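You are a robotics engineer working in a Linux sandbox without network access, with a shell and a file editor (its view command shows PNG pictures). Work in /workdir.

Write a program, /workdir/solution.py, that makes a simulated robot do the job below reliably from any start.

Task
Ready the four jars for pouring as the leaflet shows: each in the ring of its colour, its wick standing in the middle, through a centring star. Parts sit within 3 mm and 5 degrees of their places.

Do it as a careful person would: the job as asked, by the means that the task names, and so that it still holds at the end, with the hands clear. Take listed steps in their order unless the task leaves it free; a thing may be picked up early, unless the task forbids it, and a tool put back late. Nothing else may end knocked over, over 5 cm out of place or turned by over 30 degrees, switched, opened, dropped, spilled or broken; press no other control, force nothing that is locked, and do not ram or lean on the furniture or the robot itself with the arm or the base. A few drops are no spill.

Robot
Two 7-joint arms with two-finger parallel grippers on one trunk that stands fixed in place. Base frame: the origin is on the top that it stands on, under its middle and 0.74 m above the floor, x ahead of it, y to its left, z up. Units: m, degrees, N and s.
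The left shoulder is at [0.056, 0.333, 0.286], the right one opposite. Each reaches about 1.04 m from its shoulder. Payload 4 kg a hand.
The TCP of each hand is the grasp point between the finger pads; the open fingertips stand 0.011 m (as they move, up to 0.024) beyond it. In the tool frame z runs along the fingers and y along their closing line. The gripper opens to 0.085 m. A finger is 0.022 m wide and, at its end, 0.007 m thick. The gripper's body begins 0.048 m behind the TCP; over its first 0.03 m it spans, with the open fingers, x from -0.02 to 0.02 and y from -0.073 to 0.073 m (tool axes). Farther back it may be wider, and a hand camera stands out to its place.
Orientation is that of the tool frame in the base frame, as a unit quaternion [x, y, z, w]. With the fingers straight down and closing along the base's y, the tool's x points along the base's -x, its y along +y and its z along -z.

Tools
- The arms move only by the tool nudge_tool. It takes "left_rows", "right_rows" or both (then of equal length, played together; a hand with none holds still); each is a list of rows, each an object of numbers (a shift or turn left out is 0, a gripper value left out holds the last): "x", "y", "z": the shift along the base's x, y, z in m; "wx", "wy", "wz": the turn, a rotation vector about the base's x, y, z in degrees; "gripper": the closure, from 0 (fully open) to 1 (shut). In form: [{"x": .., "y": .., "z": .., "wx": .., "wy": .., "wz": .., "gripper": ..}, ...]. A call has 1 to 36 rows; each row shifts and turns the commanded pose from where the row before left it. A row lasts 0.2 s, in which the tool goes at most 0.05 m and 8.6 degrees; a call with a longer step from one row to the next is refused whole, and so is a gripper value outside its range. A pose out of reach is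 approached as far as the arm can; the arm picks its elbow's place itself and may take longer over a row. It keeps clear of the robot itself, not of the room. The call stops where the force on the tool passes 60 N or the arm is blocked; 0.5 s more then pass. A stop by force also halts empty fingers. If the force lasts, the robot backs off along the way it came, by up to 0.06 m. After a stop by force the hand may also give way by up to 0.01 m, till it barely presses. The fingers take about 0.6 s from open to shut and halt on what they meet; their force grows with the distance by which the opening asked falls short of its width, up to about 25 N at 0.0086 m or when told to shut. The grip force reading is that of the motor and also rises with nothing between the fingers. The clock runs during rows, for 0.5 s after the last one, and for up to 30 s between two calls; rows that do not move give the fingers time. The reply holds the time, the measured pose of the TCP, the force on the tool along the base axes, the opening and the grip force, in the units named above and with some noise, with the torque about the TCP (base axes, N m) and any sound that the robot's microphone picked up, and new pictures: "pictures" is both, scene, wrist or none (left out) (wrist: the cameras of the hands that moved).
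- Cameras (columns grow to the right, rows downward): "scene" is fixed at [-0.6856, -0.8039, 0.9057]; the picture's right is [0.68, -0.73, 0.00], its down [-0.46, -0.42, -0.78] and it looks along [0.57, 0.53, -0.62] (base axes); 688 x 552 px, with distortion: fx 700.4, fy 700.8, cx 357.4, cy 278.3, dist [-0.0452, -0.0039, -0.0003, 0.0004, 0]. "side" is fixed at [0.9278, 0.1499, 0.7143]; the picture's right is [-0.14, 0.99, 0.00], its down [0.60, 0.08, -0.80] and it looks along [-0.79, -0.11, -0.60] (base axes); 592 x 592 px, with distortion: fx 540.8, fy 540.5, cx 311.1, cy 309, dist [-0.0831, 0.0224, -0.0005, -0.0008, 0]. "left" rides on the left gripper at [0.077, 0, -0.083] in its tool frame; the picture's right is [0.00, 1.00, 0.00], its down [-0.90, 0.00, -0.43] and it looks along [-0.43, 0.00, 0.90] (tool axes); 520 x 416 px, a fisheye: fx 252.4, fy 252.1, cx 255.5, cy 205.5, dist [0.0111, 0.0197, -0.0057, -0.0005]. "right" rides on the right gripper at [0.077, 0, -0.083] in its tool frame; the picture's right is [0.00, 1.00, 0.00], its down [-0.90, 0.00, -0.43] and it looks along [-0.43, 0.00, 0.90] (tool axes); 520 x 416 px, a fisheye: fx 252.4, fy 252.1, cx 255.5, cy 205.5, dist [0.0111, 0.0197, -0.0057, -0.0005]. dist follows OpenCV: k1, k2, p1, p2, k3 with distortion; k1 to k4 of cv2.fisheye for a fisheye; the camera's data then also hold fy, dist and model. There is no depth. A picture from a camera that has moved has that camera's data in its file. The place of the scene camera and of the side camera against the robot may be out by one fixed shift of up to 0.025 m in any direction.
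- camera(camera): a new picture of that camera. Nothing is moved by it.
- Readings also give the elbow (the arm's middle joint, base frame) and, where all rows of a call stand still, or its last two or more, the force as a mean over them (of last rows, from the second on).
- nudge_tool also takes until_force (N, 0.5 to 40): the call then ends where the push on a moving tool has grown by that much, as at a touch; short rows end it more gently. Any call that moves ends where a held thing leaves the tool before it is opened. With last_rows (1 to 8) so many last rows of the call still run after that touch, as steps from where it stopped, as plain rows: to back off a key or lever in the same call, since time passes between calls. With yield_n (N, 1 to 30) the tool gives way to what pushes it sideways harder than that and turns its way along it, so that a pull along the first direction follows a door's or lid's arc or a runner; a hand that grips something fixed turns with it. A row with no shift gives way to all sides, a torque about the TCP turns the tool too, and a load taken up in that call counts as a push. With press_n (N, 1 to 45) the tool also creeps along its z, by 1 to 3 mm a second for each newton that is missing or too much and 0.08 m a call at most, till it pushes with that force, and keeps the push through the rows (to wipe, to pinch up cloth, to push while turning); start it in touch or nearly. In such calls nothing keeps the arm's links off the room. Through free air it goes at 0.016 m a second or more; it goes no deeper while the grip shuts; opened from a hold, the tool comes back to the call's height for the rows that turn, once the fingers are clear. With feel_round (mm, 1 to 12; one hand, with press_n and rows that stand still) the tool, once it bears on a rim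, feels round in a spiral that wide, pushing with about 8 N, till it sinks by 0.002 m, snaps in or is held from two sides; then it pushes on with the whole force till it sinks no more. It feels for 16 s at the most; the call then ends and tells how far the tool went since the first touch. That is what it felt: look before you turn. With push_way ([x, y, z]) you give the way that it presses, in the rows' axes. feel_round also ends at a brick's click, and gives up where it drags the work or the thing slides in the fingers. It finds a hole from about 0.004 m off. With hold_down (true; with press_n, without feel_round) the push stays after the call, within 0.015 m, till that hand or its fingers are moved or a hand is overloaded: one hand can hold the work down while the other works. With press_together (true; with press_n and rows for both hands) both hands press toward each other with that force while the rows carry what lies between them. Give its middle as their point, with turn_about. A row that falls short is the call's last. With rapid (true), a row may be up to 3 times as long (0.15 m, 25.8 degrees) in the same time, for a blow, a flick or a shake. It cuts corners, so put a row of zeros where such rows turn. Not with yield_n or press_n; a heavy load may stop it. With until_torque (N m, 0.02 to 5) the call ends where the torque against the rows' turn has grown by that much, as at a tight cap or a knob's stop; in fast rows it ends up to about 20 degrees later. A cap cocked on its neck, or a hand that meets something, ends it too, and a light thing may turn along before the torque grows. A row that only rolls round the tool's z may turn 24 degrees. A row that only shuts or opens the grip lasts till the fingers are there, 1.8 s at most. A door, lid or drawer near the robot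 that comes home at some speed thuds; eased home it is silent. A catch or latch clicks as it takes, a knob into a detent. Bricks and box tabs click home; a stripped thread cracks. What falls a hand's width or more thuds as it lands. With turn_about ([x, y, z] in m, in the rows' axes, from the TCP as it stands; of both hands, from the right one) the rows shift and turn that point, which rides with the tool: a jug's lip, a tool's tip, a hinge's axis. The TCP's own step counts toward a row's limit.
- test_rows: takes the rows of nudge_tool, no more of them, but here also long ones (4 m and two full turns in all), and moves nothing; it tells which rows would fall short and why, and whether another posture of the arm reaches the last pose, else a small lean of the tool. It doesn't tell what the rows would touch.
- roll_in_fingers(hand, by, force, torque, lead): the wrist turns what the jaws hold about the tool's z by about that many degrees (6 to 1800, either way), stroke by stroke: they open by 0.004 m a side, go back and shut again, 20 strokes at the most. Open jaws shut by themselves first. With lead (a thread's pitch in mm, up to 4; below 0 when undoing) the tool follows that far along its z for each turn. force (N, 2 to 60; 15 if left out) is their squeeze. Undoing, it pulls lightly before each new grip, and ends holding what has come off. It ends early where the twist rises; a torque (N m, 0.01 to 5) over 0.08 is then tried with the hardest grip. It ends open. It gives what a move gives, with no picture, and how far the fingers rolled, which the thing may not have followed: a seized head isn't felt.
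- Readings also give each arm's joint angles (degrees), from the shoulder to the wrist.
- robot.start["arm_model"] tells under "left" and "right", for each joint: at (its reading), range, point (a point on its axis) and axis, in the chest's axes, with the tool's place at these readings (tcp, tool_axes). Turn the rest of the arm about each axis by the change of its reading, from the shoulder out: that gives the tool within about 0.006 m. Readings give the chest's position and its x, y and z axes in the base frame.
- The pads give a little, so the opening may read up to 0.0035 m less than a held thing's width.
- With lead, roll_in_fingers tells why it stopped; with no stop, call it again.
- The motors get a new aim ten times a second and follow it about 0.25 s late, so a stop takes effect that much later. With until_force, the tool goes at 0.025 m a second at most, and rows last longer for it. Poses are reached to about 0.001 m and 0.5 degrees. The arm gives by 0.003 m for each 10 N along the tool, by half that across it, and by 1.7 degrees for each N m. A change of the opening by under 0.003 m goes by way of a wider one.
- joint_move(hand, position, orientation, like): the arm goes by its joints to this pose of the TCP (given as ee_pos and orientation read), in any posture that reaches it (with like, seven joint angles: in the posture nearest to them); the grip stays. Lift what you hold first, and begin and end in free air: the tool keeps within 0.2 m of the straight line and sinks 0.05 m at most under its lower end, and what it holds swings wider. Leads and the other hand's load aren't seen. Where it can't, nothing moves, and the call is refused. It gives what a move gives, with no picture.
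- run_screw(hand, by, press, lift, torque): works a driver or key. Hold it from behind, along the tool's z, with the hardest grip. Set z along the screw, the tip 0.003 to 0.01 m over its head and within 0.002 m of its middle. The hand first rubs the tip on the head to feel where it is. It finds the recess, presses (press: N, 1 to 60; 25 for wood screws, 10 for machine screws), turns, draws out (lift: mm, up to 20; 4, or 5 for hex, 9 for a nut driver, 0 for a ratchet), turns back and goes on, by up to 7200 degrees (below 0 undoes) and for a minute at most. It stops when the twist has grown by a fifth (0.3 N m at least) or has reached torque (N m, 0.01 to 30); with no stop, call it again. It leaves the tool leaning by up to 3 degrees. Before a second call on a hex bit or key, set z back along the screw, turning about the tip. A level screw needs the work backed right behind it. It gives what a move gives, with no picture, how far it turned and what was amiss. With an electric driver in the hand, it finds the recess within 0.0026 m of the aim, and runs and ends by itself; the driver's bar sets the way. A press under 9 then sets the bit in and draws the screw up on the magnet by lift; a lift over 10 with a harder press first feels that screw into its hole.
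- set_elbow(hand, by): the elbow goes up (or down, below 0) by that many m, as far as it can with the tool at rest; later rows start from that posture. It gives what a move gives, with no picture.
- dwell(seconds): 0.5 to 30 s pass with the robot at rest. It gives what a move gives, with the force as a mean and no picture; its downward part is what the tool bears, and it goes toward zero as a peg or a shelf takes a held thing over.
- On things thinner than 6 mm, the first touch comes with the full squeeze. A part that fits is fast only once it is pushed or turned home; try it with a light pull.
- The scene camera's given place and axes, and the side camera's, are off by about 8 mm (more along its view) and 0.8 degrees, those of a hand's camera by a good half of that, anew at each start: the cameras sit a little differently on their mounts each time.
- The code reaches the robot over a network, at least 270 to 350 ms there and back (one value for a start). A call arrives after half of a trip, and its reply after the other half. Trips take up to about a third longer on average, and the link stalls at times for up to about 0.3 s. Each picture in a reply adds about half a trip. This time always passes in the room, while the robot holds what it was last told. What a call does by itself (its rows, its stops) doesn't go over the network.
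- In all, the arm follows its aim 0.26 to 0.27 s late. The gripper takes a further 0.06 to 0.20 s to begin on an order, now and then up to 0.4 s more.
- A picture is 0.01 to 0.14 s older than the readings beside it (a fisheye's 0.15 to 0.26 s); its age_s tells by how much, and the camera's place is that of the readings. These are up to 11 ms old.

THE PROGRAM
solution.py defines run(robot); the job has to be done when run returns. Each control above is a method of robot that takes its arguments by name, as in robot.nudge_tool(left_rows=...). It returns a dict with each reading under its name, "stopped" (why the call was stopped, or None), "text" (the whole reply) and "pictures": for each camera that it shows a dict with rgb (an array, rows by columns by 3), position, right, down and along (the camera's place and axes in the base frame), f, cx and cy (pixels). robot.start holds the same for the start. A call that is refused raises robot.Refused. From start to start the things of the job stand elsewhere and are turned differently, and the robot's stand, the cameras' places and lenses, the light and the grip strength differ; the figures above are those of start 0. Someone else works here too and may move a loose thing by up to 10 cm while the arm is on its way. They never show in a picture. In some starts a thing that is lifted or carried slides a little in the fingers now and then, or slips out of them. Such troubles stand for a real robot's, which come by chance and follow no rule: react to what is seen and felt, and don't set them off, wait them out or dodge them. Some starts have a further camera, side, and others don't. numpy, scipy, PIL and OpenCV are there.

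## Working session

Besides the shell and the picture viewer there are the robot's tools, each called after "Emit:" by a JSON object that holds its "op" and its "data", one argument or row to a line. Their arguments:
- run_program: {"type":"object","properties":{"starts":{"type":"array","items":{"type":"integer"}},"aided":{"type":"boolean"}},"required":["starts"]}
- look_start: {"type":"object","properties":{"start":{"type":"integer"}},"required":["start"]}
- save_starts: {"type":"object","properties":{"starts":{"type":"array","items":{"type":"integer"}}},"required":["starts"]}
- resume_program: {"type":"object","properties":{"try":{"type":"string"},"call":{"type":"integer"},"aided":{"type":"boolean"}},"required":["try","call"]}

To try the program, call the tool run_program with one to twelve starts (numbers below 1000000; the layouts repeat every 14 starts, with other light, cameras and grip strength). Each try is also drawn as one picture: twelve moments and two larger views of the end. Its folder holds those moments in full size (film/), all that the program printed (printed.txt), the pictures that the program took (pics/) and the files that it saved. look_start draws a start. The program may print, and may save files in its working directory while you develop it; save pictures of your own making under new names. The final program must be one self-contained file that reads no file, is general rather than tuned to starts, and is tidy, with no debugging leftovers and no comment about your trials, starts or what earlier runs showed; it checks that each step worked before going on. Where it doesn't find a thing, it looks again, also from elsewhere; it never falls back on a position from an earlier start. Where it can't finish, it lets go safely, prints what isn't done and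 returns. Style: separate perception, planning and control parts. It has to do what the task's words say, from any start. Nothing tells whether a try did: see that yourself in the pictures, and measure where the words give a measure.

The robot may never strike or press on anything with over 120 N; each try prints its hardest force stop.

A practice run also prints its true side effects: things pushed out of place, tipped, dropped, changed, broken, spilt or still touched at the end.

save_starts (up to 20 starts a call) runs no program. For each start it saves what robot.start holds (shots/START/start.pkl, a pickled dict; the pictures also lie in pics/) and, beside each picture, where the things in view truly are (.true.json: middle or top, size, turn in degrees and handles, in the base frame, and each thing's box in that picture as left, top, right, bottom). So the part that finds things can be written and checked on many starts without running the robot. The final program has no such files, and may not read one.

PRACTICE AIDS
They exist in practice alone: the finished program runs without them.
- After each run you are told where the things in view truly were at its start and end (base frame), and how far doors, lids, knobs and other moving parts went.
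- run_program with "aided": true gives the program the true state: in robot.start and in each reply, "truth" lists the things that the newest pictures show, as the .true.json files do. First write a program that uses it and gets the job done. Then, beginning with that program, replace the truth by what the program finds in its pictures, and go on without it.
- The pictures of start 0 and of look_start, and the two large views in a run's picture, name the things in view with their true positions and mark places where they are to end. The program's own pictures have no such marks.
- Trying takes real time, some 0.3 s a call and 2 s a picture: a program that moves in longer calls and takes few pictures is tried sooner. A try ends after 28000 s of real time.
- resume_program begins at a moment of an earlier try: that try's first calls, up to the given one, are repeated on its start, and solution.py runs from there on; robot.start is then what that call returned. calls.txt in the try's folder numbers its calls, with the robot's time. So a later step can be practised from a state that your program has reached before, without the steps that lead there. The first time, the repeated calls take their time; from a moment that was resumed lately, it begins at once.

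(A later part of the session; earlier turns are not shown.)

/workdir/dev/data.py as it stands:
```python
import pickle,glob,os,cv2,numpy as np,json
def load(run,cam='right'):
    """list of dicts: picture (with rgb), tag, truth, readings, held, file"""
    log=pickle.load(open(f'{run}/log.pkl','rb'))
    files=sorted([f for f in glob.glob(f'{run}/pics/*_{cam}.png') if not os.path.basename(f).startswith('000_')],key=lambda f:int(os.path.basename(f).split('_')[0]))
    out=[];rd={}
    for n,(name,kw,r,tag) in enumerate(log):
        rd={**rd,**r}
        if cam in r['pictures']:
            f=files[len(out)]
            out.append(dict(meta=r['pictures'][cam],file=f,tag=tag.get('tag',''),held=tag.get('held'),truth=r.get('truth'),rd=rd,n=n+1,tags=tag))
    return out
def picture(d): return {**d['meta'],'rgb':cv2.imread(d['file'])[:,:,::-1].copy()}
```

Emit:
{"op": "run_program", "data": {
  "starts": [15,16,17,18,19,6,22,23,24,25,26,27],
  "aided": true
}}

```text
start 15: the program ran to its end; ended at 398 s after 293 calls; force stops 0; side effects: none; picture: runs/007_start15/film.png
truly, at the start (base frame, m): pouring jig middle [0.059, -0.141, 0.014], turned 43.0 degrees; class jar middle [-0.204, -0.341, 0.04], turned 46.0 degrees; tabbed wick middle [0.307, -0.02, 0.057], turned 46.0 degrees; centring star middle [0.351, 0.035, 0.022], turned 46.0 degrees; class jar middle [-0.194, -0.504, 0.04], turned 46.0 degrees; tabbed wick middle [0.26, 0.026, 0.057], turned 46.0 degrees; centring star middle [0.351, 0.128, 0.022], turned 71.0 degrees; class jar middle [-0.281, -0.42, 0.04], turned 46.0 degrees; tabbed wick middle [0.212, 0.072, 0.057], turned 46.0 degrees; centring star middle [0.255, 0.122, 0.022], turned 96.0 degrees; class jar middle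 [-0.118, -0.425, 0.04], turned 46.0 degrees; tabbed wick middle [0.165, 0.118, 0.057], turned 46.0 degrees; centring star middle [0.257, 0.215, 0.022], turned 121.0 degrees; wick board middle [0.281, 0.096, 0.005], turned 46.0 degrees
truly, at the end (base frame, m): pouring jig middle [0.059, -0.141, 0.014], turned 43.0 degrees; class jar middle [-0.031, -0.226, 0.045], turned 6.0 degrees; tabbed wick middle [-0.032, -0.225, 0.069], turned 136.0 degrees; centring star middle [-0.033, -0.233, 0.081], turned 162.0 degrees; class jar middle [0.029, -0.17, 0.045], turned -84.0 degrees; tabbed wick middle [0.029, -0.169, 0.069], turned 56.0 degrees; centring star middle [0.086, -0.106, 0.081], turned 36.0 degrees; class jar middle [0.09, -0.112, 0.045], turned -66.0 degrees; tabbed wick middle [0.089, -0.11, 0.069], turned 56.0 degrees; centring star middle [0.028, -0.177, 0.081], turned 163.0 degrees; class jar middle [0.149, -0.057, 0.045], turned -114.0 degrees; tabbed wick middle [0.149, -0.057, 0.069], turned 35.0 degrees; centring star middle [0.147, -0.064, 0.081], turned 160.0 degrees; wicking leaflet middle [-0.245, 0.092, 0.133], turned 49.0 degrees; jar board middle [-0.199, -0.423, 0.005], turned 46.0 degrees; wick board middle [0.281, 0.096, 0.005], turned 46.0 degrees
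real 640 cpu 23

start 16: the program ran to its end; ended at 425 s after 271 calls; force stops 0; side effects: none; picture: runs/007_start16/film.png
truly, at the start (base frame, m): pouring jig middle [0.04, -0.131, 0.014], turned 41.0 degrees; class jar middle [-0.191, -0.33, 0.04], turned 31.0 degrees; tabbed wick middle [0.324, 0.007, 0.057], turned 37.0 degrees; centring star middle [0.376, 0.055, 0.022], turned 37.0 degrees; class jar middle [-0.223, -0.49, 0.04], turned 31.0 degrees; tabbed wick middle [0.284, 0.06, 0.057], turned 37.0 degrees; centring star middle [0.39, 0.148, 0.022], turned 62.0 degrees; class jar middle [-0.285, -0.388, 0.04], turned 31.0 degrees; tabbed wick middle [0.244, 0.113, 0.057], turned 37.0 degrees; centring star middle [0.293, 0.155, 0.022], turned 87.0 degrees; class jar middle [-0.129, -0.433, 0.04], turned 31.0 degrees; tabbed wick middle [0.204, 0.165, 0.057], turned 37.0 degrees; centring star middle [0.31, 0.247, 0.022], turned 112.0 degrees; wick board middle [0.316, 0.126, 0.005], turned 37.0 degrees
truly, at the end (base frame, m): pouring jig middle [0.04, -0.131, 0.014], turned 41.0 degrees; class jar middle [-0.053, -0.212, 0.045], turned -9.0 degrees; tabbed wick middle [-0.052, -0.211, 0.069], turned 89.0 degrees; centring star middle [-0.055, -0.218, 0.081], turned 161.0 degrees; class jar middle [0.009, -0.158, 0.045], turned -59.0 degrees; tabbed wick middle [0.01, -0.157, 0.069], turned 78.0 degrees; centring star middle [0.066, -0.099, 0.081], turned 38.0 degrees; class jar middle [0.071, -0.104, 0.045], turned -69.0 degrees; tabbed wick middle [0.071, -0.104, 0.069], turned 57.0 degrees; centring star middle [0.008, -0.164, 0.081], turned 161.0 degrees; class jar middle [0.132, -0.05, 0.045], turned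 -139.0 degrees; tabbed wick middle [0.133, -0.049, 0.069], turned 37.0 degrees; centring star middle [0.132, -0.056, 0.081], turned 162.0 degrees; wicking leaflet middle [-0.225, 0.097, 0.133], turned 58.0 degrees; jar board middle [-0.207, -0.41, 0.005], turned 31.0 degrees; wick board middle [0.316, 0.126, 0.005], turned 37.0 degrees
real 671 cpu 30

start 17: the program ran to its end; ended at 417 s after 288 calls; force stops 0; side effects: none; picture: runs/007_start17/film.png
truly, at the start (base frame, m): pouring jig middle [0.009, -0.2, 0.014], turned 45.0 degrees; class jar middle [-0.201, -0.351, 0.04], turned 41.0 degrees; tabbed wick middle [0.24, -0.055, 0.057], turned 43.0 degrees; centring star middle [0.287, -0.003, 0.022], turned 43.0 degrees; class jar middle [-0.205, -0.514, 0.04], turned 41.0 degrees; tabbed wick middle [0.195, -0.007, 0.057], turned 43.0 degrees; centring star middle [0.292, 0.091, 0.022], turned 68.0 degrees; class jar middle [-0.284, -0.423, 0.04], turned 41.0 degrees; tabbed wick middle [0.15, 0.041, 0.057], turned 43.0 degrees; centring star middle [0.195, 0.089, 0.022], turned 93.0 degrees; class jar middle [-0.122, -0.441, 0.04], turned 41.0 degrees; tabbed wick middle [0.105, 0.09, 0.057], turned 43.0 degrees; centring star middle [0.202, 0.182, 0.022], turned 118.0 degrees; wick board middle [0.221, 0.061, 0.005], turned 43.0 degrees
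truly, at the end (base frame, m): pouring jig middle [0.009, -0.2, 0.014], turned 45.0 degrees; class jar middle [-0.078, -0.287, 0.045], turned 22.0 degrees; tabbed wick middle [-0.08, -0.287, 0.069], turned -178.0 degrees; centring star middle [-0.081, -0.294, 0.081], turned 164.0 degrees; class jar middle [-0.02, -0.228, 0.045], turned -30.0 degrees; tabbed wick middle [-0.02, -0.23, 0.069], turned 74.0 degrees; centring star middle [0.033, -0.166, 0.081], turned 45.0 degrees; class jar middle [0.038, -0.172, 0.045], turned -70.0 degrees; tabbed wick middle [0.037, -0.17, 0.069], turned 53.0 degrees; centring star middle [-0.022, -0.236, 0.081], turned 164.0 degrees; class jar middle [0.096, -0.112, 0.045], turned -98.0 degrees; tabbed wick middle [0.095, -0.114, 0.069], turned 40.0 degrees; centring star middle [0.094, -0.119, 0.081], turned 166.0 degrees; jar board middle [-0.203, -0.432, 0.005], turned 41.0 degrees; wick board middle [0.221, 0.061, 0.005], turned 43.0 degrees; wicking leaflet middle [-0.3, 0.049, 0.133], turned 56.0 degrees
real 680 cpu 28

start 18: the program ran to its end; ended at 438 s after 291 calls; force stops 0; side effects: none; picture: runs/007_start18/film.png
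truly, at the start (base frame, m): pouring jig middle [-0.003, -0.185, 0.014], turned 47.0 degrees; class jar middle [-0.223, -0.337, 0.04], turned 49.0 degrees; tabbed wick middle [0.269, -0.049, 0.057], turned 49.0 degrees; centring star middle [0.31, 0.008, 0.022], turned 49.0 degrees; class jar middle [-0.206, -0.499, 0.04], turned 49.0 degrees; tabbed wick middle [0.219, -0.006, 0.057], turned 49.0 degrees; centring star middle [0.305, 0.102, 0.022], turned 74.0 degrees; class jar middle [-0.296, -0.419, 0.04], turned 49.0 degrees; tabbed wick middle [0.169, 0.037, 0.057], turned 49.0 degrees; centring star middle [0.209, 0.089, 0.022], turned 99.0 degrees; class jar middle [-0.133, -0.416, 0.04], turned 49.0 degrees; tabbed wick middle [0.119, 0.081, 0.057], turned 49.0 degrees; centring star middle [0.206, 0.183, 0.022], turned 124.0 degrees; wick board middle [0.237, 0.065, 0.005], turned 49.0 degrees
truly, at the end (base frame, m): pouring jig middle [-0.003, -0.185, 0.014], turned 47.0 degrees; class jar middle [-0.086, -0.275, 0.045], turned 29.0 degrees; tabbed wick middle [-0.086, -0.276, 0.069], turned 169.0 degrees; centring star middle [-0.088, -0.282, 0.081], turned 167.0 degrees; class jar middle [-0.031, -0.215, 0.045], turned -21.0 degrees; tabbed wick middle [-0.032, -0.214, 0.069], turned 139.0 degrees; centring star middle [-0.033, -0.22, 0.081], turned 165.0 degrees; class jar middle [0.025, -0.155, 0.045], turned -61.0 degrees; tabbed wick middle [0.026, -0.155, 0.069], turned 79.0 degrees; centring star middle [0.021, -0.15, 0.081], turned 47.0 degrees; class jar middle [0.081, -0.096, 0.045], turned -71.0 degrees; tabbed wick middle [0.081, -0.096, 0.069], turned 49.0 degrees; centring star middle [0.08, -0.103, 0.081], turned 168.0 degrees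; jar board middle [-0.215, -0.418, 0.005], turned 49.0 degrees; wicking leaflet middle [-0.287, 0.034, 0.133], turned 42.0 degrees; wick board middle [0.237, 0.065, 0.005], turned 49.0 degrees
real 689 cpu 38

start 19: the program ran to its end; ended at 353 s after 267 calls; force stops 0; side effects: none; picture: runs/007_start19/film.png
truly, at the start (base frame, m): pouring jig middle [0.496, -0.004, 0.014], turned 130.0 degrees; class jar middle [0.69, -0.256, 0.04], turned 125.0 degrees; tabbed wick middle [0.366, 0.239, 0.057], turned 139.0 degrees; centring star middle [0.309, 0.281, 0.022], turned 139.0 degrees; class jar middle [0.851, -0.277, 0.04], turned 125.0 degrees; tabbed wick middle [0.322, 0.19, 0.057], turned 139.0 degrees; centring star middle [0.215, 0.276, 0.022], turned 164.0 degrees; class jar middle [0.753, -0.346, 0.04], turned 125.0 degrees; tabbed wick middle [0.279, 0.14, 0.057], turned 139.0 degrees; centring star middle [0.227, 0.18, 0.022], turned -171.0 degrees; class jar middle [0.788, -0.187, 0.04], turned 125.0 degrees; tabbed wick middle [0.235, 0.09, 0.057], turned 139.0 degrees; centring star middle [0.134, 0.177, 0.022], turned -146.0 degrees; wick board middle [0.252, 0.208, 0.005], turned 139.0 degrees; wicking leaflet middle [0.269, -0.225, 0.133], turned 136.0 degrees
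truly, at the end (base frame, m): pouring jig middle [0.496, -0.004, 0.014], turned 130.0 degrees; class jar middle [0.575, -0.097, 0.045], turned 136.0 degrees; tabbed wick middle [0.417, 0.09, 0.069], turned 130.0 degrees; centring star middle [0.411, 0.085, 0.081], turned 131.0 degrees; class jar middle [0.522, -0.036, 0.045], turned -165.0 degrees; tabbed wick middle [0.469, 0.029, 0.069], turned 120.0 degrees; centring star middle [0.464, 0.023, 0.081], turned 130.0 degrees; class jar middle [0.47, 0.027, 0.045], turned 135.0 degrees; tabbed wick middle [0.523, -0.035, 0.069], turned 109.0 degrees; centring star middle [0.517, -0.04, 0.081], turned 130.0 degrees; class jar middle [0.417, 0.09, 0.045], turned 166.0 degrees; tabbed wick middle [0.575, -0.097, 0.069], turned 100.0 degrees; centring star middle [0.569, -0.102, 0.081], turned 130.0 degrees; wicking leaflet middle [0.269, -0.225, 0.133], turned 136.0 degrees; wick board middle [0.252, 0.208, 0.005], turned 139.0 degrees; jar board middle [0.77, -0.267, 0.005], turned 125.0 degrees
real 583 cpu 8

start 6: the program ran to its end; ended at 403 s after 292 calls; force stops 0; side effects: none; picture: runs/007_start6/film.png
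truly, at the start (base frame, m): pouring jig middle [0.058, -0.133, 0.014], turned 56.0 degrees; class jar middle [-0.175, -0.324, 0.04], turned 44.0 degrees; tabbed wick middle [0.31, -0.036, 0.057], turned 37.0 degrees; centring star middle [0.362, 0.011, 0.022], turned 37.0 degrees; class jar middle [-0.17, -0.487, 0.04], turned 44.0 degrees; tabbed wick middle [0.271, 0.017, 0.057], turned 37.0 degrees; centring star middle [0.377, 0.103, 0.022], turned 62.0 degrees; class jar middle [-0.254, -0.401, 0.04], turned 44.0 degrees; tabbed wick middle [0.231, 0.07, 0.057], turned 37.0 degrees; centring star middle [0.281, 0.112, 0.022], turned 87.0 degrees; class jar middle [-0.091, -0.41, 0.04], turned 44.0 degrees; tabbed wick middle [0.192, 0.123, 0.057], turned 37.0 degrees; centring star middle [0.298, 0.204, 0.022], turned 112.0 degrees; wick board middle [0.303, 0.082, 0.005], turned 37.0 degrees
truly, at the end (base frame, m): pouring jig middle [0.058, -0.133, 0.014], turned 56.0 degrees; class jar middle [-0.012, -0.234, 0.045], turned -24.0 degrees; tabbed wick middle [-0.011, -0.235, 0.069], turned 136.0 degrees; centring star middle [-0.017, -0.232, 0.081], turned 55.0 degrees; class jar middle [0.035, -0.167, 0.045], turned -85.0 degrees; tabbed wick middle [0.035, -0.168, 0.069], turned 48.0 degrees; centring star middle [0.076, -0.094, 0.081], turned 55.0 degrees; class jar middle [0.081, -0.099, 0.045], turned -66.0 degrees; tabbed wick middle [0.082, -0.099, 0.069], turned 56.0 degrees; centring star middle [0.035, -0.174, 0.081], turned 177.0 degrees; class jar middle [0.128, -0.031, 0.045], turned -135.0 degrees; tabbed wick middle [0.127, -0.031, 0.069], turned 36.0 degrees; centring star middle [0.127, -0.037, 0.081], turned 174.0 degrees; wick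 board middle [0.303, 0.082, 0.005], turned 37.0 degrees; wicking leaflet middle [-0.239, 0.046, 0.133], turned 33.0 degrees; jar board middle [-0.172, -0.406, 0.005], turned 44.0 degrees
real 678 cpu 24

start 22: the program ran to its end; ended at 357 s after 272 calls; force stops 0; side effects: none; picture: runs/007_start22/film.png
truly, at the start (base frame, m): pouring jig middle [0.5, -0.01, 0.014], turned 117.0 degrees; class jar middle [0.678, -0.243, 0.04], turned 134.0 degrees; tabbed wick middle [0.371, 0.238, 0.057], turned 130.0 degrees; centring star middle [0.32, 0.287, 0.022], turned 130.0 degrees; class jar middle [0.84, -0.238, 0.04], turned 134.0 degrees; tabbed wick middle [0.32, 0.195, 0.057], turned 130.0 degrees; centring star middle [0.227, 0.296, 0.022], turned 155.0 degrees; class jar middle [0.755, -0.322, 0.04], turned 134.0 degrees; tabbed wick middle [0.27, 0.153, 0.057], turned 130.0 degrees; centring star middle [0.225, 0.199, 0.022], turned -180.0 degrees; class jar middle [0.764, -0.159, 0.04], turned 134.0 degrees; tabbed wick middle [0.219, 0.11, 0.057], turned 130.0 degrees; centring star middle [0.132, 0.211, 0.022], turned -155.0 degrees; wicking leaflet middle [0.247, -0.183, 0.133], turned 129.0 degrees; wick board middle [0.253, 0.223, 0.005], turned 130.0 degrees
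truly, at the end (base frame, m): pouring jig middle [0.5, -0.01, 0.014], turned 117.0 degrees; class jar middle [0.556, -0.119, 0.045], turned 145.0 degrees; tabbed wick middle [0.445, 0.099, 0.069], turned 120.0 degrees; centring star middle [0.439, 0.096, 0.081], turned 117.0 degrees; class jar middle [0.519, -0.046, 0.045], turned -166.0 degrees; tabbed wick middle [0.482, 0.028, 0.069], turned 110.0 degrees; centring star middle [0.476, 0.024, 0.081], turned 118.0 degrees; class jar middle [0.482, 0.027, 0.045], turned -166.0 degrees; tabbed wick middle [0.518, -0.048, 0.069], turned 103.0 degrees; centring star middle [0.513, -0.049, 0.081], turned 117.0 degrees; class jar middle [0.444, 0.1, 0.045], turned 174.0 degrees; tabbed wick middle [0.557, -0.12, 0.069], turned 80.0 degrees; centring star middle [0.561, -0.124, 0.081], turned -123.0 degrees; wicking leaflet middle [0.247, -0.183, 0.133], turned 129.0 degrees; wick board middle [0.253, 0.223, 0.005], turned 130.0 degrees; jar board middle [0.759, -0.241, 0.005], turned 134.0 degrees
real 617 cpu 9

start 23: the program ran to its end; ended at 400 s after 294 calls; force stops 0; side effects: none; picture: runs/007_start23/film.png
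truly, at the start (base frame, m): pouring jig middle [0.481, -0.03, 0.014], turned 134.0 degrees; class jar middle [0.676, -0.274, 0.04], turned 141.0 degrees; tabbed wick middle [0.37, 0.246, 0.057], turned 134.0 degrees; centring star middle [0.317, 0.291, 0.022], turned 134.0 degrees; class jar middle [0.837, -0.25, 0.04], turned 141.0 degrees; tabbed wick middle [0.322, 0.2, 0.057], turned 134.0 degrees; centring star middle [0.223, 0.295, 0.022], turned 159.0 degrees; class jar middle [0.761, -0.343, 0.04], turned 141.0 degrees; tabbed wick middle [0.275, 0.154, 0.057], turned 134.0 degrees; centring star middle [0.227, 0.198, 0.022], turned -176.0 degrees; class jar middle [0.752, -0.181, 0.04], turned 141.0 degrees; tabbed wick middle [0.227, 0.109, 0.057], turned 134.0 degrees; centring star middle [0.133, 0.204, 0.022], turned -151.0 degrees; wicking leaflet middle [0.252, -0.194, 0.133], turned 143.0 degrees; wick board middle [0.254, 0.224, 0.005], turned 134.0 degrees
truly, at the end (base frame, m): pouring jig middle [0.481, -0.03, 0.014], turned 134.0 degrees; class jar middle [0.566, -0.119, 0.045], turned 151.0 degrees; tabbed wick middle [0.395, 0.057, 0.069], turned 123.0 degrees; centring star middle [0.391, 0.053, 0.081], turned 132.0 degrees; class jar middle [0.509, -0.058, 0.045], turned 131.0 degrees; tabbed wick middle [0.453, 0.0, 0.069], turned 114.0 degrees; centring star middle [0.449, -0.005, 0.081], turned 135.0 degrees; class jar middle [0.454, 0.0, 0.045], turned -139.0 degrees; tabbed wick middle [0.51, -0.058, 0.069], turned 102.0 degrees; centring star middle [0.504, -0.063, 0.081], turned 135.0 degrees; class jar middle [0.396, 0.059, 0.045], turned -180.0 degrees; tabbed wick middle [0.566, -0.119, 0.069], turned 85.0 degrees;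 centring star middle [0.561, -0.122, 0.081], turned 134.0 degrees; wicking leaflet middle [0.252, -0.194, 0.133], turned 143.0 degrees; wick board middle [0.254, 0.224, 0.005], turned 134.0 degrees; jar board middle [0.757, -0.262, 0.005], turned 141.0 degrees
real 616 cpu 8

start 24: the program ran to its end; ended at 365 s after 290 calls; force stops 0; side effects: none; picture: runs/007_start24/film.png
truly, at the start (base frame, m): pouring jig middle [0.527, 0.033, 0.014], turned 151.0 degrees; class jar middle [0.64, -0.337, 0.04], turned 134.0 degrees; tabbed wick middle [0.373, 0.25, 0.057], turned 134.0 degrees; centring star middle [0.32, 0.296, 0.022], turned 134.0 degrees; class jar middle [0.803, -0.334, 0.04], turned 134.0 degrees; tabbed wick middle [0.326, 0.204, 0.057], turned 134.0 degrees; centring star middle [0.226, 0.299, 0.022], turned 159.0 degrees; class jar middle [0.716, -0.417, 0.04], turned 134.0 degrees; tabbed wick middle [0.278, 0.158, 0.057], turned 134.0 degrees; centring star middle [0.23, 0.202, 0.022], turned -176.0 degrees; class jar middle [0.727, -0.254, 0.04], turned 134.0 degrees; tabbed wick middle [0.231, 0.112, 0.057], turned 134.0 degrees; centring star middle [0.137, 0.208, 0.022], turned -151.0 degrees; wicking leaflet middle [0.273, -0.214, 0.133], turned 134.0 degrees; wick board middle [0.257, 0.228, 0.005], turned 134.0 degrees
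truly, at the end (base frame, m): pouring jig middle [0.527, 0.033, 0.014], turned 151.0 degrees; class jar middle [0.635, -0.026, 0.045], turned 164.0 degrees; tabbed wick middle [0.42, 0.092, 0.069], turned 124.0 degrees; centring star middle [0.418, 0.087, 0.081], turned 151.0 degrees; class jar middle [0.563, 0.012, 0.045], turned 153.0 degrees; tabbed wick middle [0.491, 0.053, 0.069], turned 114.0 degrees; centring star middle [0.487, 0.047, 0.081], turned 150.0 degrees; class jar middle [0.491, 0.052, 0.045], turned 174.0 degrees; tabbed wick middle [0.564, 0.012, 0.069], turned 104.0 degrees; centring star middle [0.562, 0.006, 0.081], turned 151.0 degrees; class jar middle [0.42, 0.093, 0.045], turned 174.0 degrees; tabbed wick middle [0.635, -0.027, 0.069], turned 95.0 degrees; centring star middle [0.631, -0.033, 0.081], turned 151.0 degrees; wicking leaflet middle [0.273, -0.214, 0.133], turned 134.0 degrees; wick board middle [0.257, 0.228, 0.005], turned 134.0 degrees
real 612 cpu 8

start 25: the program ran to its end; ended at 376 s after 268 calls; force stops 0; side effects: none; picture: runs/007_start25/film.png
truly, at the start (base frame, m): pouring jig middle [0.053, -0.126, 0.014], turned 39.0 degrees; class jar middle [-0.201, -0.301, 0.04], turned 41.0 degrees; tabbed wick middle [0.315, -0.011, 0.057], turned 48.0 degrees; centring star middle [0.358, 0.045, 0.022], turned 48.0 degrees; class jar middle [-0.205, -0.464, 0.04], turned 41.0 degrees; tabbed wick middle [0.267, 0.033, 0.057], turned 48.0 degrees; centring star middle [0.354, 0.139, 0.022], turned 73.0 degrees; class jar middle [-0.284, -0.373, 0.04], turned 41.0 degrees; tabbed wick middle [0.218, 0.077, 0.057], turned 48.0 degrees; centring star middle [0.258, 0.128, 0.022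], turned 98.0 degrees; class jar middle [-0.122, -0.391, 0.04], turned 41.0 degrees; tabbed wick middle [0.169, 0.122, 0.057], turned 48.0 degrees; centring star middle [0.257, 0.222, 0.022], turned 123.0 degrees; wick board middle [0.286, 0.103, 0.005], turned 48.0 degrees
truly, at the end (base frame, m): pouring jig middle [0.053, -0.126, 0.014], turned 39.0 degrees; class jar middle [-0.042, -0.204, 0.045], turned 11.0 degrees; tabbed wick middle [-0.042, -0.202, 0.069], turned 148.0 degrees; centring star middle [-0.045, -0.209, 0.081], turned 159.0 degrees; class jar middle [0.021, -0.152, 0.045], turned -80.0 degrees; tabbed wick middle [0.021, -0.151, 0.069], turned 108.0 degrees; centring star middle [0.082, -0.105, 0.081], turned 159.0 degrees; class jar middle [0.085, -0.1, 0.045], turned -58.0 degrees; tabbed wick middle [0.085, -0.099, 0.069], turned 58.0 degrees; centring star middle [0.018, -0.157, 0.081], turned 158.0 degrees; class jar middle [0.149, -0.049, 0.045], turned -98.0 degrees; tabbed wick middle [0.149, -0.05, 0.069], turned 49.0 degrees; centring star middle [0.146, -0.056, 0.081], turned 159.0 degrees; wicking leaflet middle [-0.163, 0.09, 0.133], turned 44.0 degrees; wick board middle [0.286, 0.103, 0.005], turned 48.0 degrees; jar board middle [-0.203, -0.382, 0.005], turned 41.0 degrees
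real 632 cpu 24

start 26: the program ran to its end; ended at 378 s after 285 calls; force stops 0; side effects: none; picture: runs/007_start26/film.png
truly, at the start (base frame, m): pouring jig middle [0.527, 0.028, 0.014], turned 149.0 degrees; class jar middle [0.69, -0.255, 0.04], turned 126.0 degrees; tabbed wick middle [0.357, 0.246, 0.057], turned 131.0 degrees; centring star middle [0.305, 0.294, 0.022], turned 131.0 degrees; class jar middle [0.851, -0.274, 0.04], turned 126.0 degrees; tabbed wick middle [0.307, 0.203, 0.057], turned 131.0 degrees; centring star middle [0.212, 0.302, 0.022], turned 156.0 degrees; class jar middle [0.754, -0.344, 0.04], turned 126.0 degrees; tabbed wick middle [0.258, 0.159, 0.057], turned 131.0 degrees; centring star middle [0.211, 0.205, 0.022], turned -179.0 degrees; class jar middle [0.787, -0.185, 0.04], turned 126.0 degrees; tabbed wick middle [0.208, 0.115, 0.057], turned 131.0 degrees; centring star middle [0.118, 0.215, 0.022], turned -154.0 degrees; wicking leaflet middle [0.259, -0.184, 0.133], turned 137.0 degrees; wick board middle [0.239, 0.23, 0.005], turned 131.0 degrees
truly, at the end (base frame, m): pouring jig middle [0.527, 0.028, 0.014], turned 149.0 degrees; class jar middle [0.632, -0.035, 0.045], turned 146.0 degrees; tabbed wick middle [0.422, 0.089, 0.069], turned 123.0 degrees; centring star middle [0.418, 0.084, 0.081], turned 149.0 degrees; class jar middle [0.563, 0.007, 0.045], turned 126.0 degrees; tabbed wick middle [0.491, 0.048, 0.069], turned 111.0 degrees; centring star middle [0.487, 0.043, 0.081], turned 149.0 degrees; class jar middle [0.491, 0.048, 0.045], turned 157.0 degrees; tabbed wick middle [0.563, 0.007, 0.069], turned 102.0 degrees; centring star middle [0.559, 0.001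, 0.081], turned 150.0 degrees; class jar middle [0.422, 0.091, 0.045], turned 168.0 degrees; tabbed wick middle [0.632, -0.035, 0.069], turned 92.0 degrees; centring star middle [0.627, -0.041, 0.081], turned 150.0 degrees; wicking leaflet middle [0.259, -0.184, 0.133], turned 137.0 degrees; wick board middle [0.239, 0.23, 0.005], turned 131.0 degrees; jar board middle [0.771, -0.265, 0.005], turned 126.0 degrees
real 644 cpu 8

start 27: the program ran to its end; ended at 405 s after 286 calls; force stops 0; side effects: none; picture: runs/007_start27/film.png
truly, at the start (base frame, m): pouring jig middle [0.055, -0.136, 0.014], turned 43.0 degrees; class jar middle [-0.207, -0.311, 0.04], turned 49.0 degrees; tabbed wick middle [0.323, -0.008, 0.057], turned 48.0 degrees; centring star middle [0.365, 0.049, 0.022], turned 48.0 degrees; class jar middle [-0.188, -0.472, 0.04], turned 49.0 degrees; tabbed wick middle [0.274, 0.036, 0.057], turned 48.0 degrees; centring star middle [0.361, 0.143, 0.022], turned 73.0 degrees; class jar middle [-0.279, -0.394, 0.04], turned 49.0 degrees; tabbed wick middle [0.225, 0.08, 0.057], turned 48.0 degrees; centring star middle [0.265, 0.131, 0.022], turned 98.0 degrees; class jar middle [-0.116, -0.389, 0.04], turned 49.0 degrees; tabbed wick middle [0.176, 0.124, 0.057], turned 48.0 degrees; centring star middle [0.263, 0.225, 0.022], turned 123.0 degrees; wick board middle [0.293, 0.107, 0.005], turned 48.0 degrees
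truly, at the end (base frame, m): pouring jig middle [0.055, -0.136, 0.014], turned 43.0 degrees; class jar middle [-0.036, -0.219, 0.045], turned 1.0 degrees; tabbed wick middle [-0.036, -0.218, 0.069], turned 149.0 degrees; centring star middle [-0.037, -0.226, 0.081], turned 163.0 degrees; class jar middle [0.025, -0.164, 0.045], turned -111.0 degrees; tabbed wick middle [0.025, -0.163, 0.069], turned 109.0 degrees; centring star middle [0.082, -0.102, 0.081], turned 40.0 degrees; class jar middle [0.085, -0.107, 0.045], turned -52.0 degrees; tabbed wick middle [0.086, -0.107, 0.069], turned 59.0 degrees; centring star middle [0.022, -0.17, 0.081], turned 155.0 degrees; class jar middle [0.145, -0.051, 0.045], turned -108.0 degrees; tabbed wick middle [0.145, -0.052, 0.069], turned 51.0 degrees; centring star middle [0.143, -0.058, 0.081], turned 163.0 degrees; jar board middle [-0.198, -0.392, 0.005], turned 49.0 degrees; wick board middle [0.293, 0.107, 0.005], turned 48.0 degrees; wicking leaflet middle [-0.242, 0.081, 0.133], turned 45.0 degrees
real 660 cpu 20
```

```bash
cd /workdir
python3 - <<'E'
import glob,re,numpy as np
for f in sorted(glob.glob('/workdir/runs/007*/out.txt')):
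    cur=''
    for l in open(f):
        if not l.startswith(' ') and not l.startswith('['): cur=' '.join(l.split()[:2])+' lean '+l.split()[-2]
        m=re.search(r'\[([^\]]*)\]',l); bad=False
        if 'true-exp' in l:
            v=np.array(m.group(1).split(),float); bad=abs(v).max()>1.9 or int(l.split('tilt')[1].split()[0])>1
        elif 'touch' in l:
            v=np.array(m.group(1).split(),float); bad=abs(v).max()>2.2 or 'False' in l
        elif 'result' in l:
            v=np.array(m.group(1).split(),float); bad=np.linalg.norm(v)>2.2 or (cur.startswith('star') and abs(int(l.split()[-1]))>2)
        elif 'SETB' in l or 'MOVED' in l or 'refus' in l: bad=True
        if bad: print(f.split('/')[3][4:],cur,l.strip()[:100])
E
grep -h -c short runs/007*/calls_full.txt | tr '\n' ' '; grep -h -c set_elbow runs/007*/calls_full.txt | tr '\n' ' '
```

```text
start15 jar green lean -12. touch True [-0.6  0.6  4.1] [ 3.8 -2.3 -1.5]
start15 star green lean -8. result [0.9 1.7 0. ] 0 -7
start15 star blue lean 0. result [ 0.3 -0.7  0. ] 0 -3
start16 star green lean -8. result [-0.9 -0.1  0. ] 0 -3
start18 wick orange lean -20. result [-1.  2.  0.] 0 -28
start18 star orange lean -20. SETBACK 320.0 Setback('no route') [-0.0939 -0.2748  0.1477]
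start18 star orange lean -20. MOVED 0.0963614606418206
start22 jar green lean 8. over 76.7 true-expected [ 0.5 -1.2 -3.6] tilt 1 w 0.0527
start22 jar green lean 8. touch True [-0.6  0.9  2.8] [ 0.2 -0.8  0.5]
start23 wick orange lean 0. lifted 199.9 true-expected [  0.    0.5 -25.3] tilt 1 w 0.0031
start23 wick orange lean 0. over 204.1 true-expected [  1.4   0.7 -25.8] tilt 1 w 0.0031
start23 wick orange lean 0. touch False [-1.1 -0.1  0.7] [ 1.8 -1.7 13.1]
start24 star orange lean 0. result [ 2.3 -1.4  0. ] 0 0
start25 jar red lean -28. touch True [0.9 0.2 4.4] [ 0.2 -2.4 -1. ]
start26 jar green lean 8. over 80.6 true-expected [-0.1  0.4 -5. ] tilt 1 w 0.0528
start26 jar green lean 8. touch True [ 0.4 -0.5  4.3] [0.2 0.2 0. ]
start26 star blue lean 4. over 361.9 true-expected [0.4 1.4 1.3] tilt 3 w 0.0167
start26 star blue lean 4. touch False [-1.   0.6 -2.7] [-0.9 -0.8  2.1]
start27 jar blue lean -16. touch True [0.1 0.1 7.2] [-2.6 -0.4  0. ]
start27 jar green lean -8. over 87.8 true-expected [ 0.8  3.2 -6.7] tilt 1 w 0.0528
start27 jar green lean -8. touch True [-0.2  0.2 18.5] [-0.1 -1.   0.5]
start27 star orange lean -16. result [-0.2 -0.1  0. ] 0 -8
start27 star green lean -8. result [1.3 1.  0. ] 0 -3
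start6 jar red lean -32. touch True [0.5 0.6 5.4] [-2.1  1.1 -0.3]
0 1 3 0 0 0 0 0 0 0 0 0 3 1 8 5 0 0 1 0 1 1 2 2 
```

```bash
cd /workdir; grep -A6 "SETBACK" runs/007_start18/out.txt | cut -c1-130; grep -h short runs/007*/calls_full.txt | cut -c1-250; python3 - <<'E'
import sys; sys.path.insert(0,'dev')
from data import *
D=load('runs/007_start18')
for d in D:
    if d['tag']=='hover star': print(d['rd']['clock'],[t['centre'][:2] for t in d['truth'] if 'star' in t['name']])
E
awk '$3>193 && $3<210' runs/007_start23/calls_full.txt | cut -c1-100
```

```text
    SETBACK 320.0 Setback('no route') [-0.0939 -0.2748  0.1477]
[{'name': 'centring star', 'centre': [-0.088, -0.282, 0.081], 'size': [0.062, 0.054, 0.026], 'yaw': 167.0, 'tilt': 0, 'foot_top_z'
star orange 340.2 [  0.219   0.097   0.05   62.    -20.   ] [ -0.036  -0.209   0.109 130.    -20.   ]
    MOVED 0.0963614606418206
star orange 352.6 [  0.317   0.106   0.05   47.    -20.   ] [ -0.037  -0.21    0.109 140.    -20.   ]
    lifted 362.8 true-expected [-0.4  0.2 -0.6] tilt 0 w 0.0168
    over 371.1 true-expected [ 0.5 -0.7  0.2] tilt 0 w 0.0168
60 test_rows 101.9 28 {}       {'right hand would fall short': 'row 27, 28 (row 27: joint 1 at its end (1 is at the shoulder); short by 0.005 m and 1.0 degrees; another posture of the arm reaches the last pose)'} 
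68 test_rows 104.7 24 {}       {'right hand would fall short': 'row 23, 24 (row 23: joint 1 at its end (1 is at the shoulder); short by 0.009 m and 3.0 degrees; another posture of the arm reaches the last pose)'} 
69 test_rows 104.7 24 {}       {'right hand would fall short': 'row 23, 24 (row 23: joint 1 at its end (1 is at the shoulder); short by 0.005 m and 2.0 degrees; another posture of the arm reaches the last pose)'} 
70 test_rows 104.7 24 {}       {'right hand would fall short': 'row 24 (row 24: joint 1 at its end (1 is at the shoulder); short by 0.046 m and 7.0 degrees; another posture of the arm reaches the last pose)'} 
287.8 [[0.31, 0.008], [0.305, 0.102], [0.209, 0.089], [0.206, 0.183]]
352.6 [[-0.088, -0.282], [0.305, 0.102], [0.239, 0.0], [0.206, 0.183]]
355.9 [[-0.088, -0.282], [0.305, 0.102], [0.239, 0.0], [0.206, 0.183]]
388.9 [[-0.088, -0.282], [-0.033, -0.22], [0.239, 0.0], [0.206, 0.183]]
413.2 [[-0.088, -0.282], [-0.033, -0.22], [0.021, -0.15], [0.206, 0.183]]
138 nudge_tool 194.3 2 {} [0.2775, 0.1547, 0.1091] 0.0262 [0.1, -0.8, -0.4] [54.1, 42.9, -19.8, 84.4
139 nudge_tool 195.4 1 {} [0.275, 0.1542, 0.1096] 0.0262 [-0.1, -0.5, -0.5] [54.3, 42.7, -19.8, 84.8
140 nudge_tool 196.9 3 {'until_force': 5} [0.2759, 0.1532, 0.0994] 0.0262 [-0.6, 0.4, -0.4] [54.3, 4
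141 nudge_tool 198.6 2 {} [0.2756, 0.1533, 0.099] 0.0031 [0.3, 0.6, 0.1] [54.3, 43.5, -19.5, 85.5, 1
142 nudge_tool 199.9 2 {} [0.2742, 0.153, 0.1243] 0.0031 [-0.5, 0.7, -1.1] [54.6, 41.3, -19.8, 84.3,
143 camera 199.9 0 {'camera': 'right'}        held wick
144 test_rows 199.9 11 {}       {'every row is in reach': ''} 
145 nudge_tool 204.1 11 {} [0.5108, -0.0603, 0.1958] 0.0031 [-0.3, -0.5, 0.6] [24.6, 35.4, -10.7, 78
146 camera 204.1 0 {'camera': 'right'}        over wick
147 nudge_tool 206.4 4 {} [0.5122, -0.0583, 0.1276] 0.0031 [-0.8, -1.1, 14.3] [25.0, 39.4, -10.0, 85
148 nudge_tool 207.5 1 {} [0.5085, -0.0597, 0.1267] 0.0031 [1.4, -0.8, 12.1] [25.1, 39.0, -10.0, 86.
149 nudge_tool 208.7 1 {} [0.5084, -0.0596, 0.1267] 0.0031 [0.7, 0.1, 11.3] [25.1, 39.0, -10.0, 86.2
150 nudge_tool 209.8 1 {} [0.508, -0.06, 0.1266] 0.0031 [0.6, -0.1, 11.5] [25.0, 38.9, -10.0, 86.4, 
151 camera 209.8 0 {'camera': 'right'}        entry wick
```

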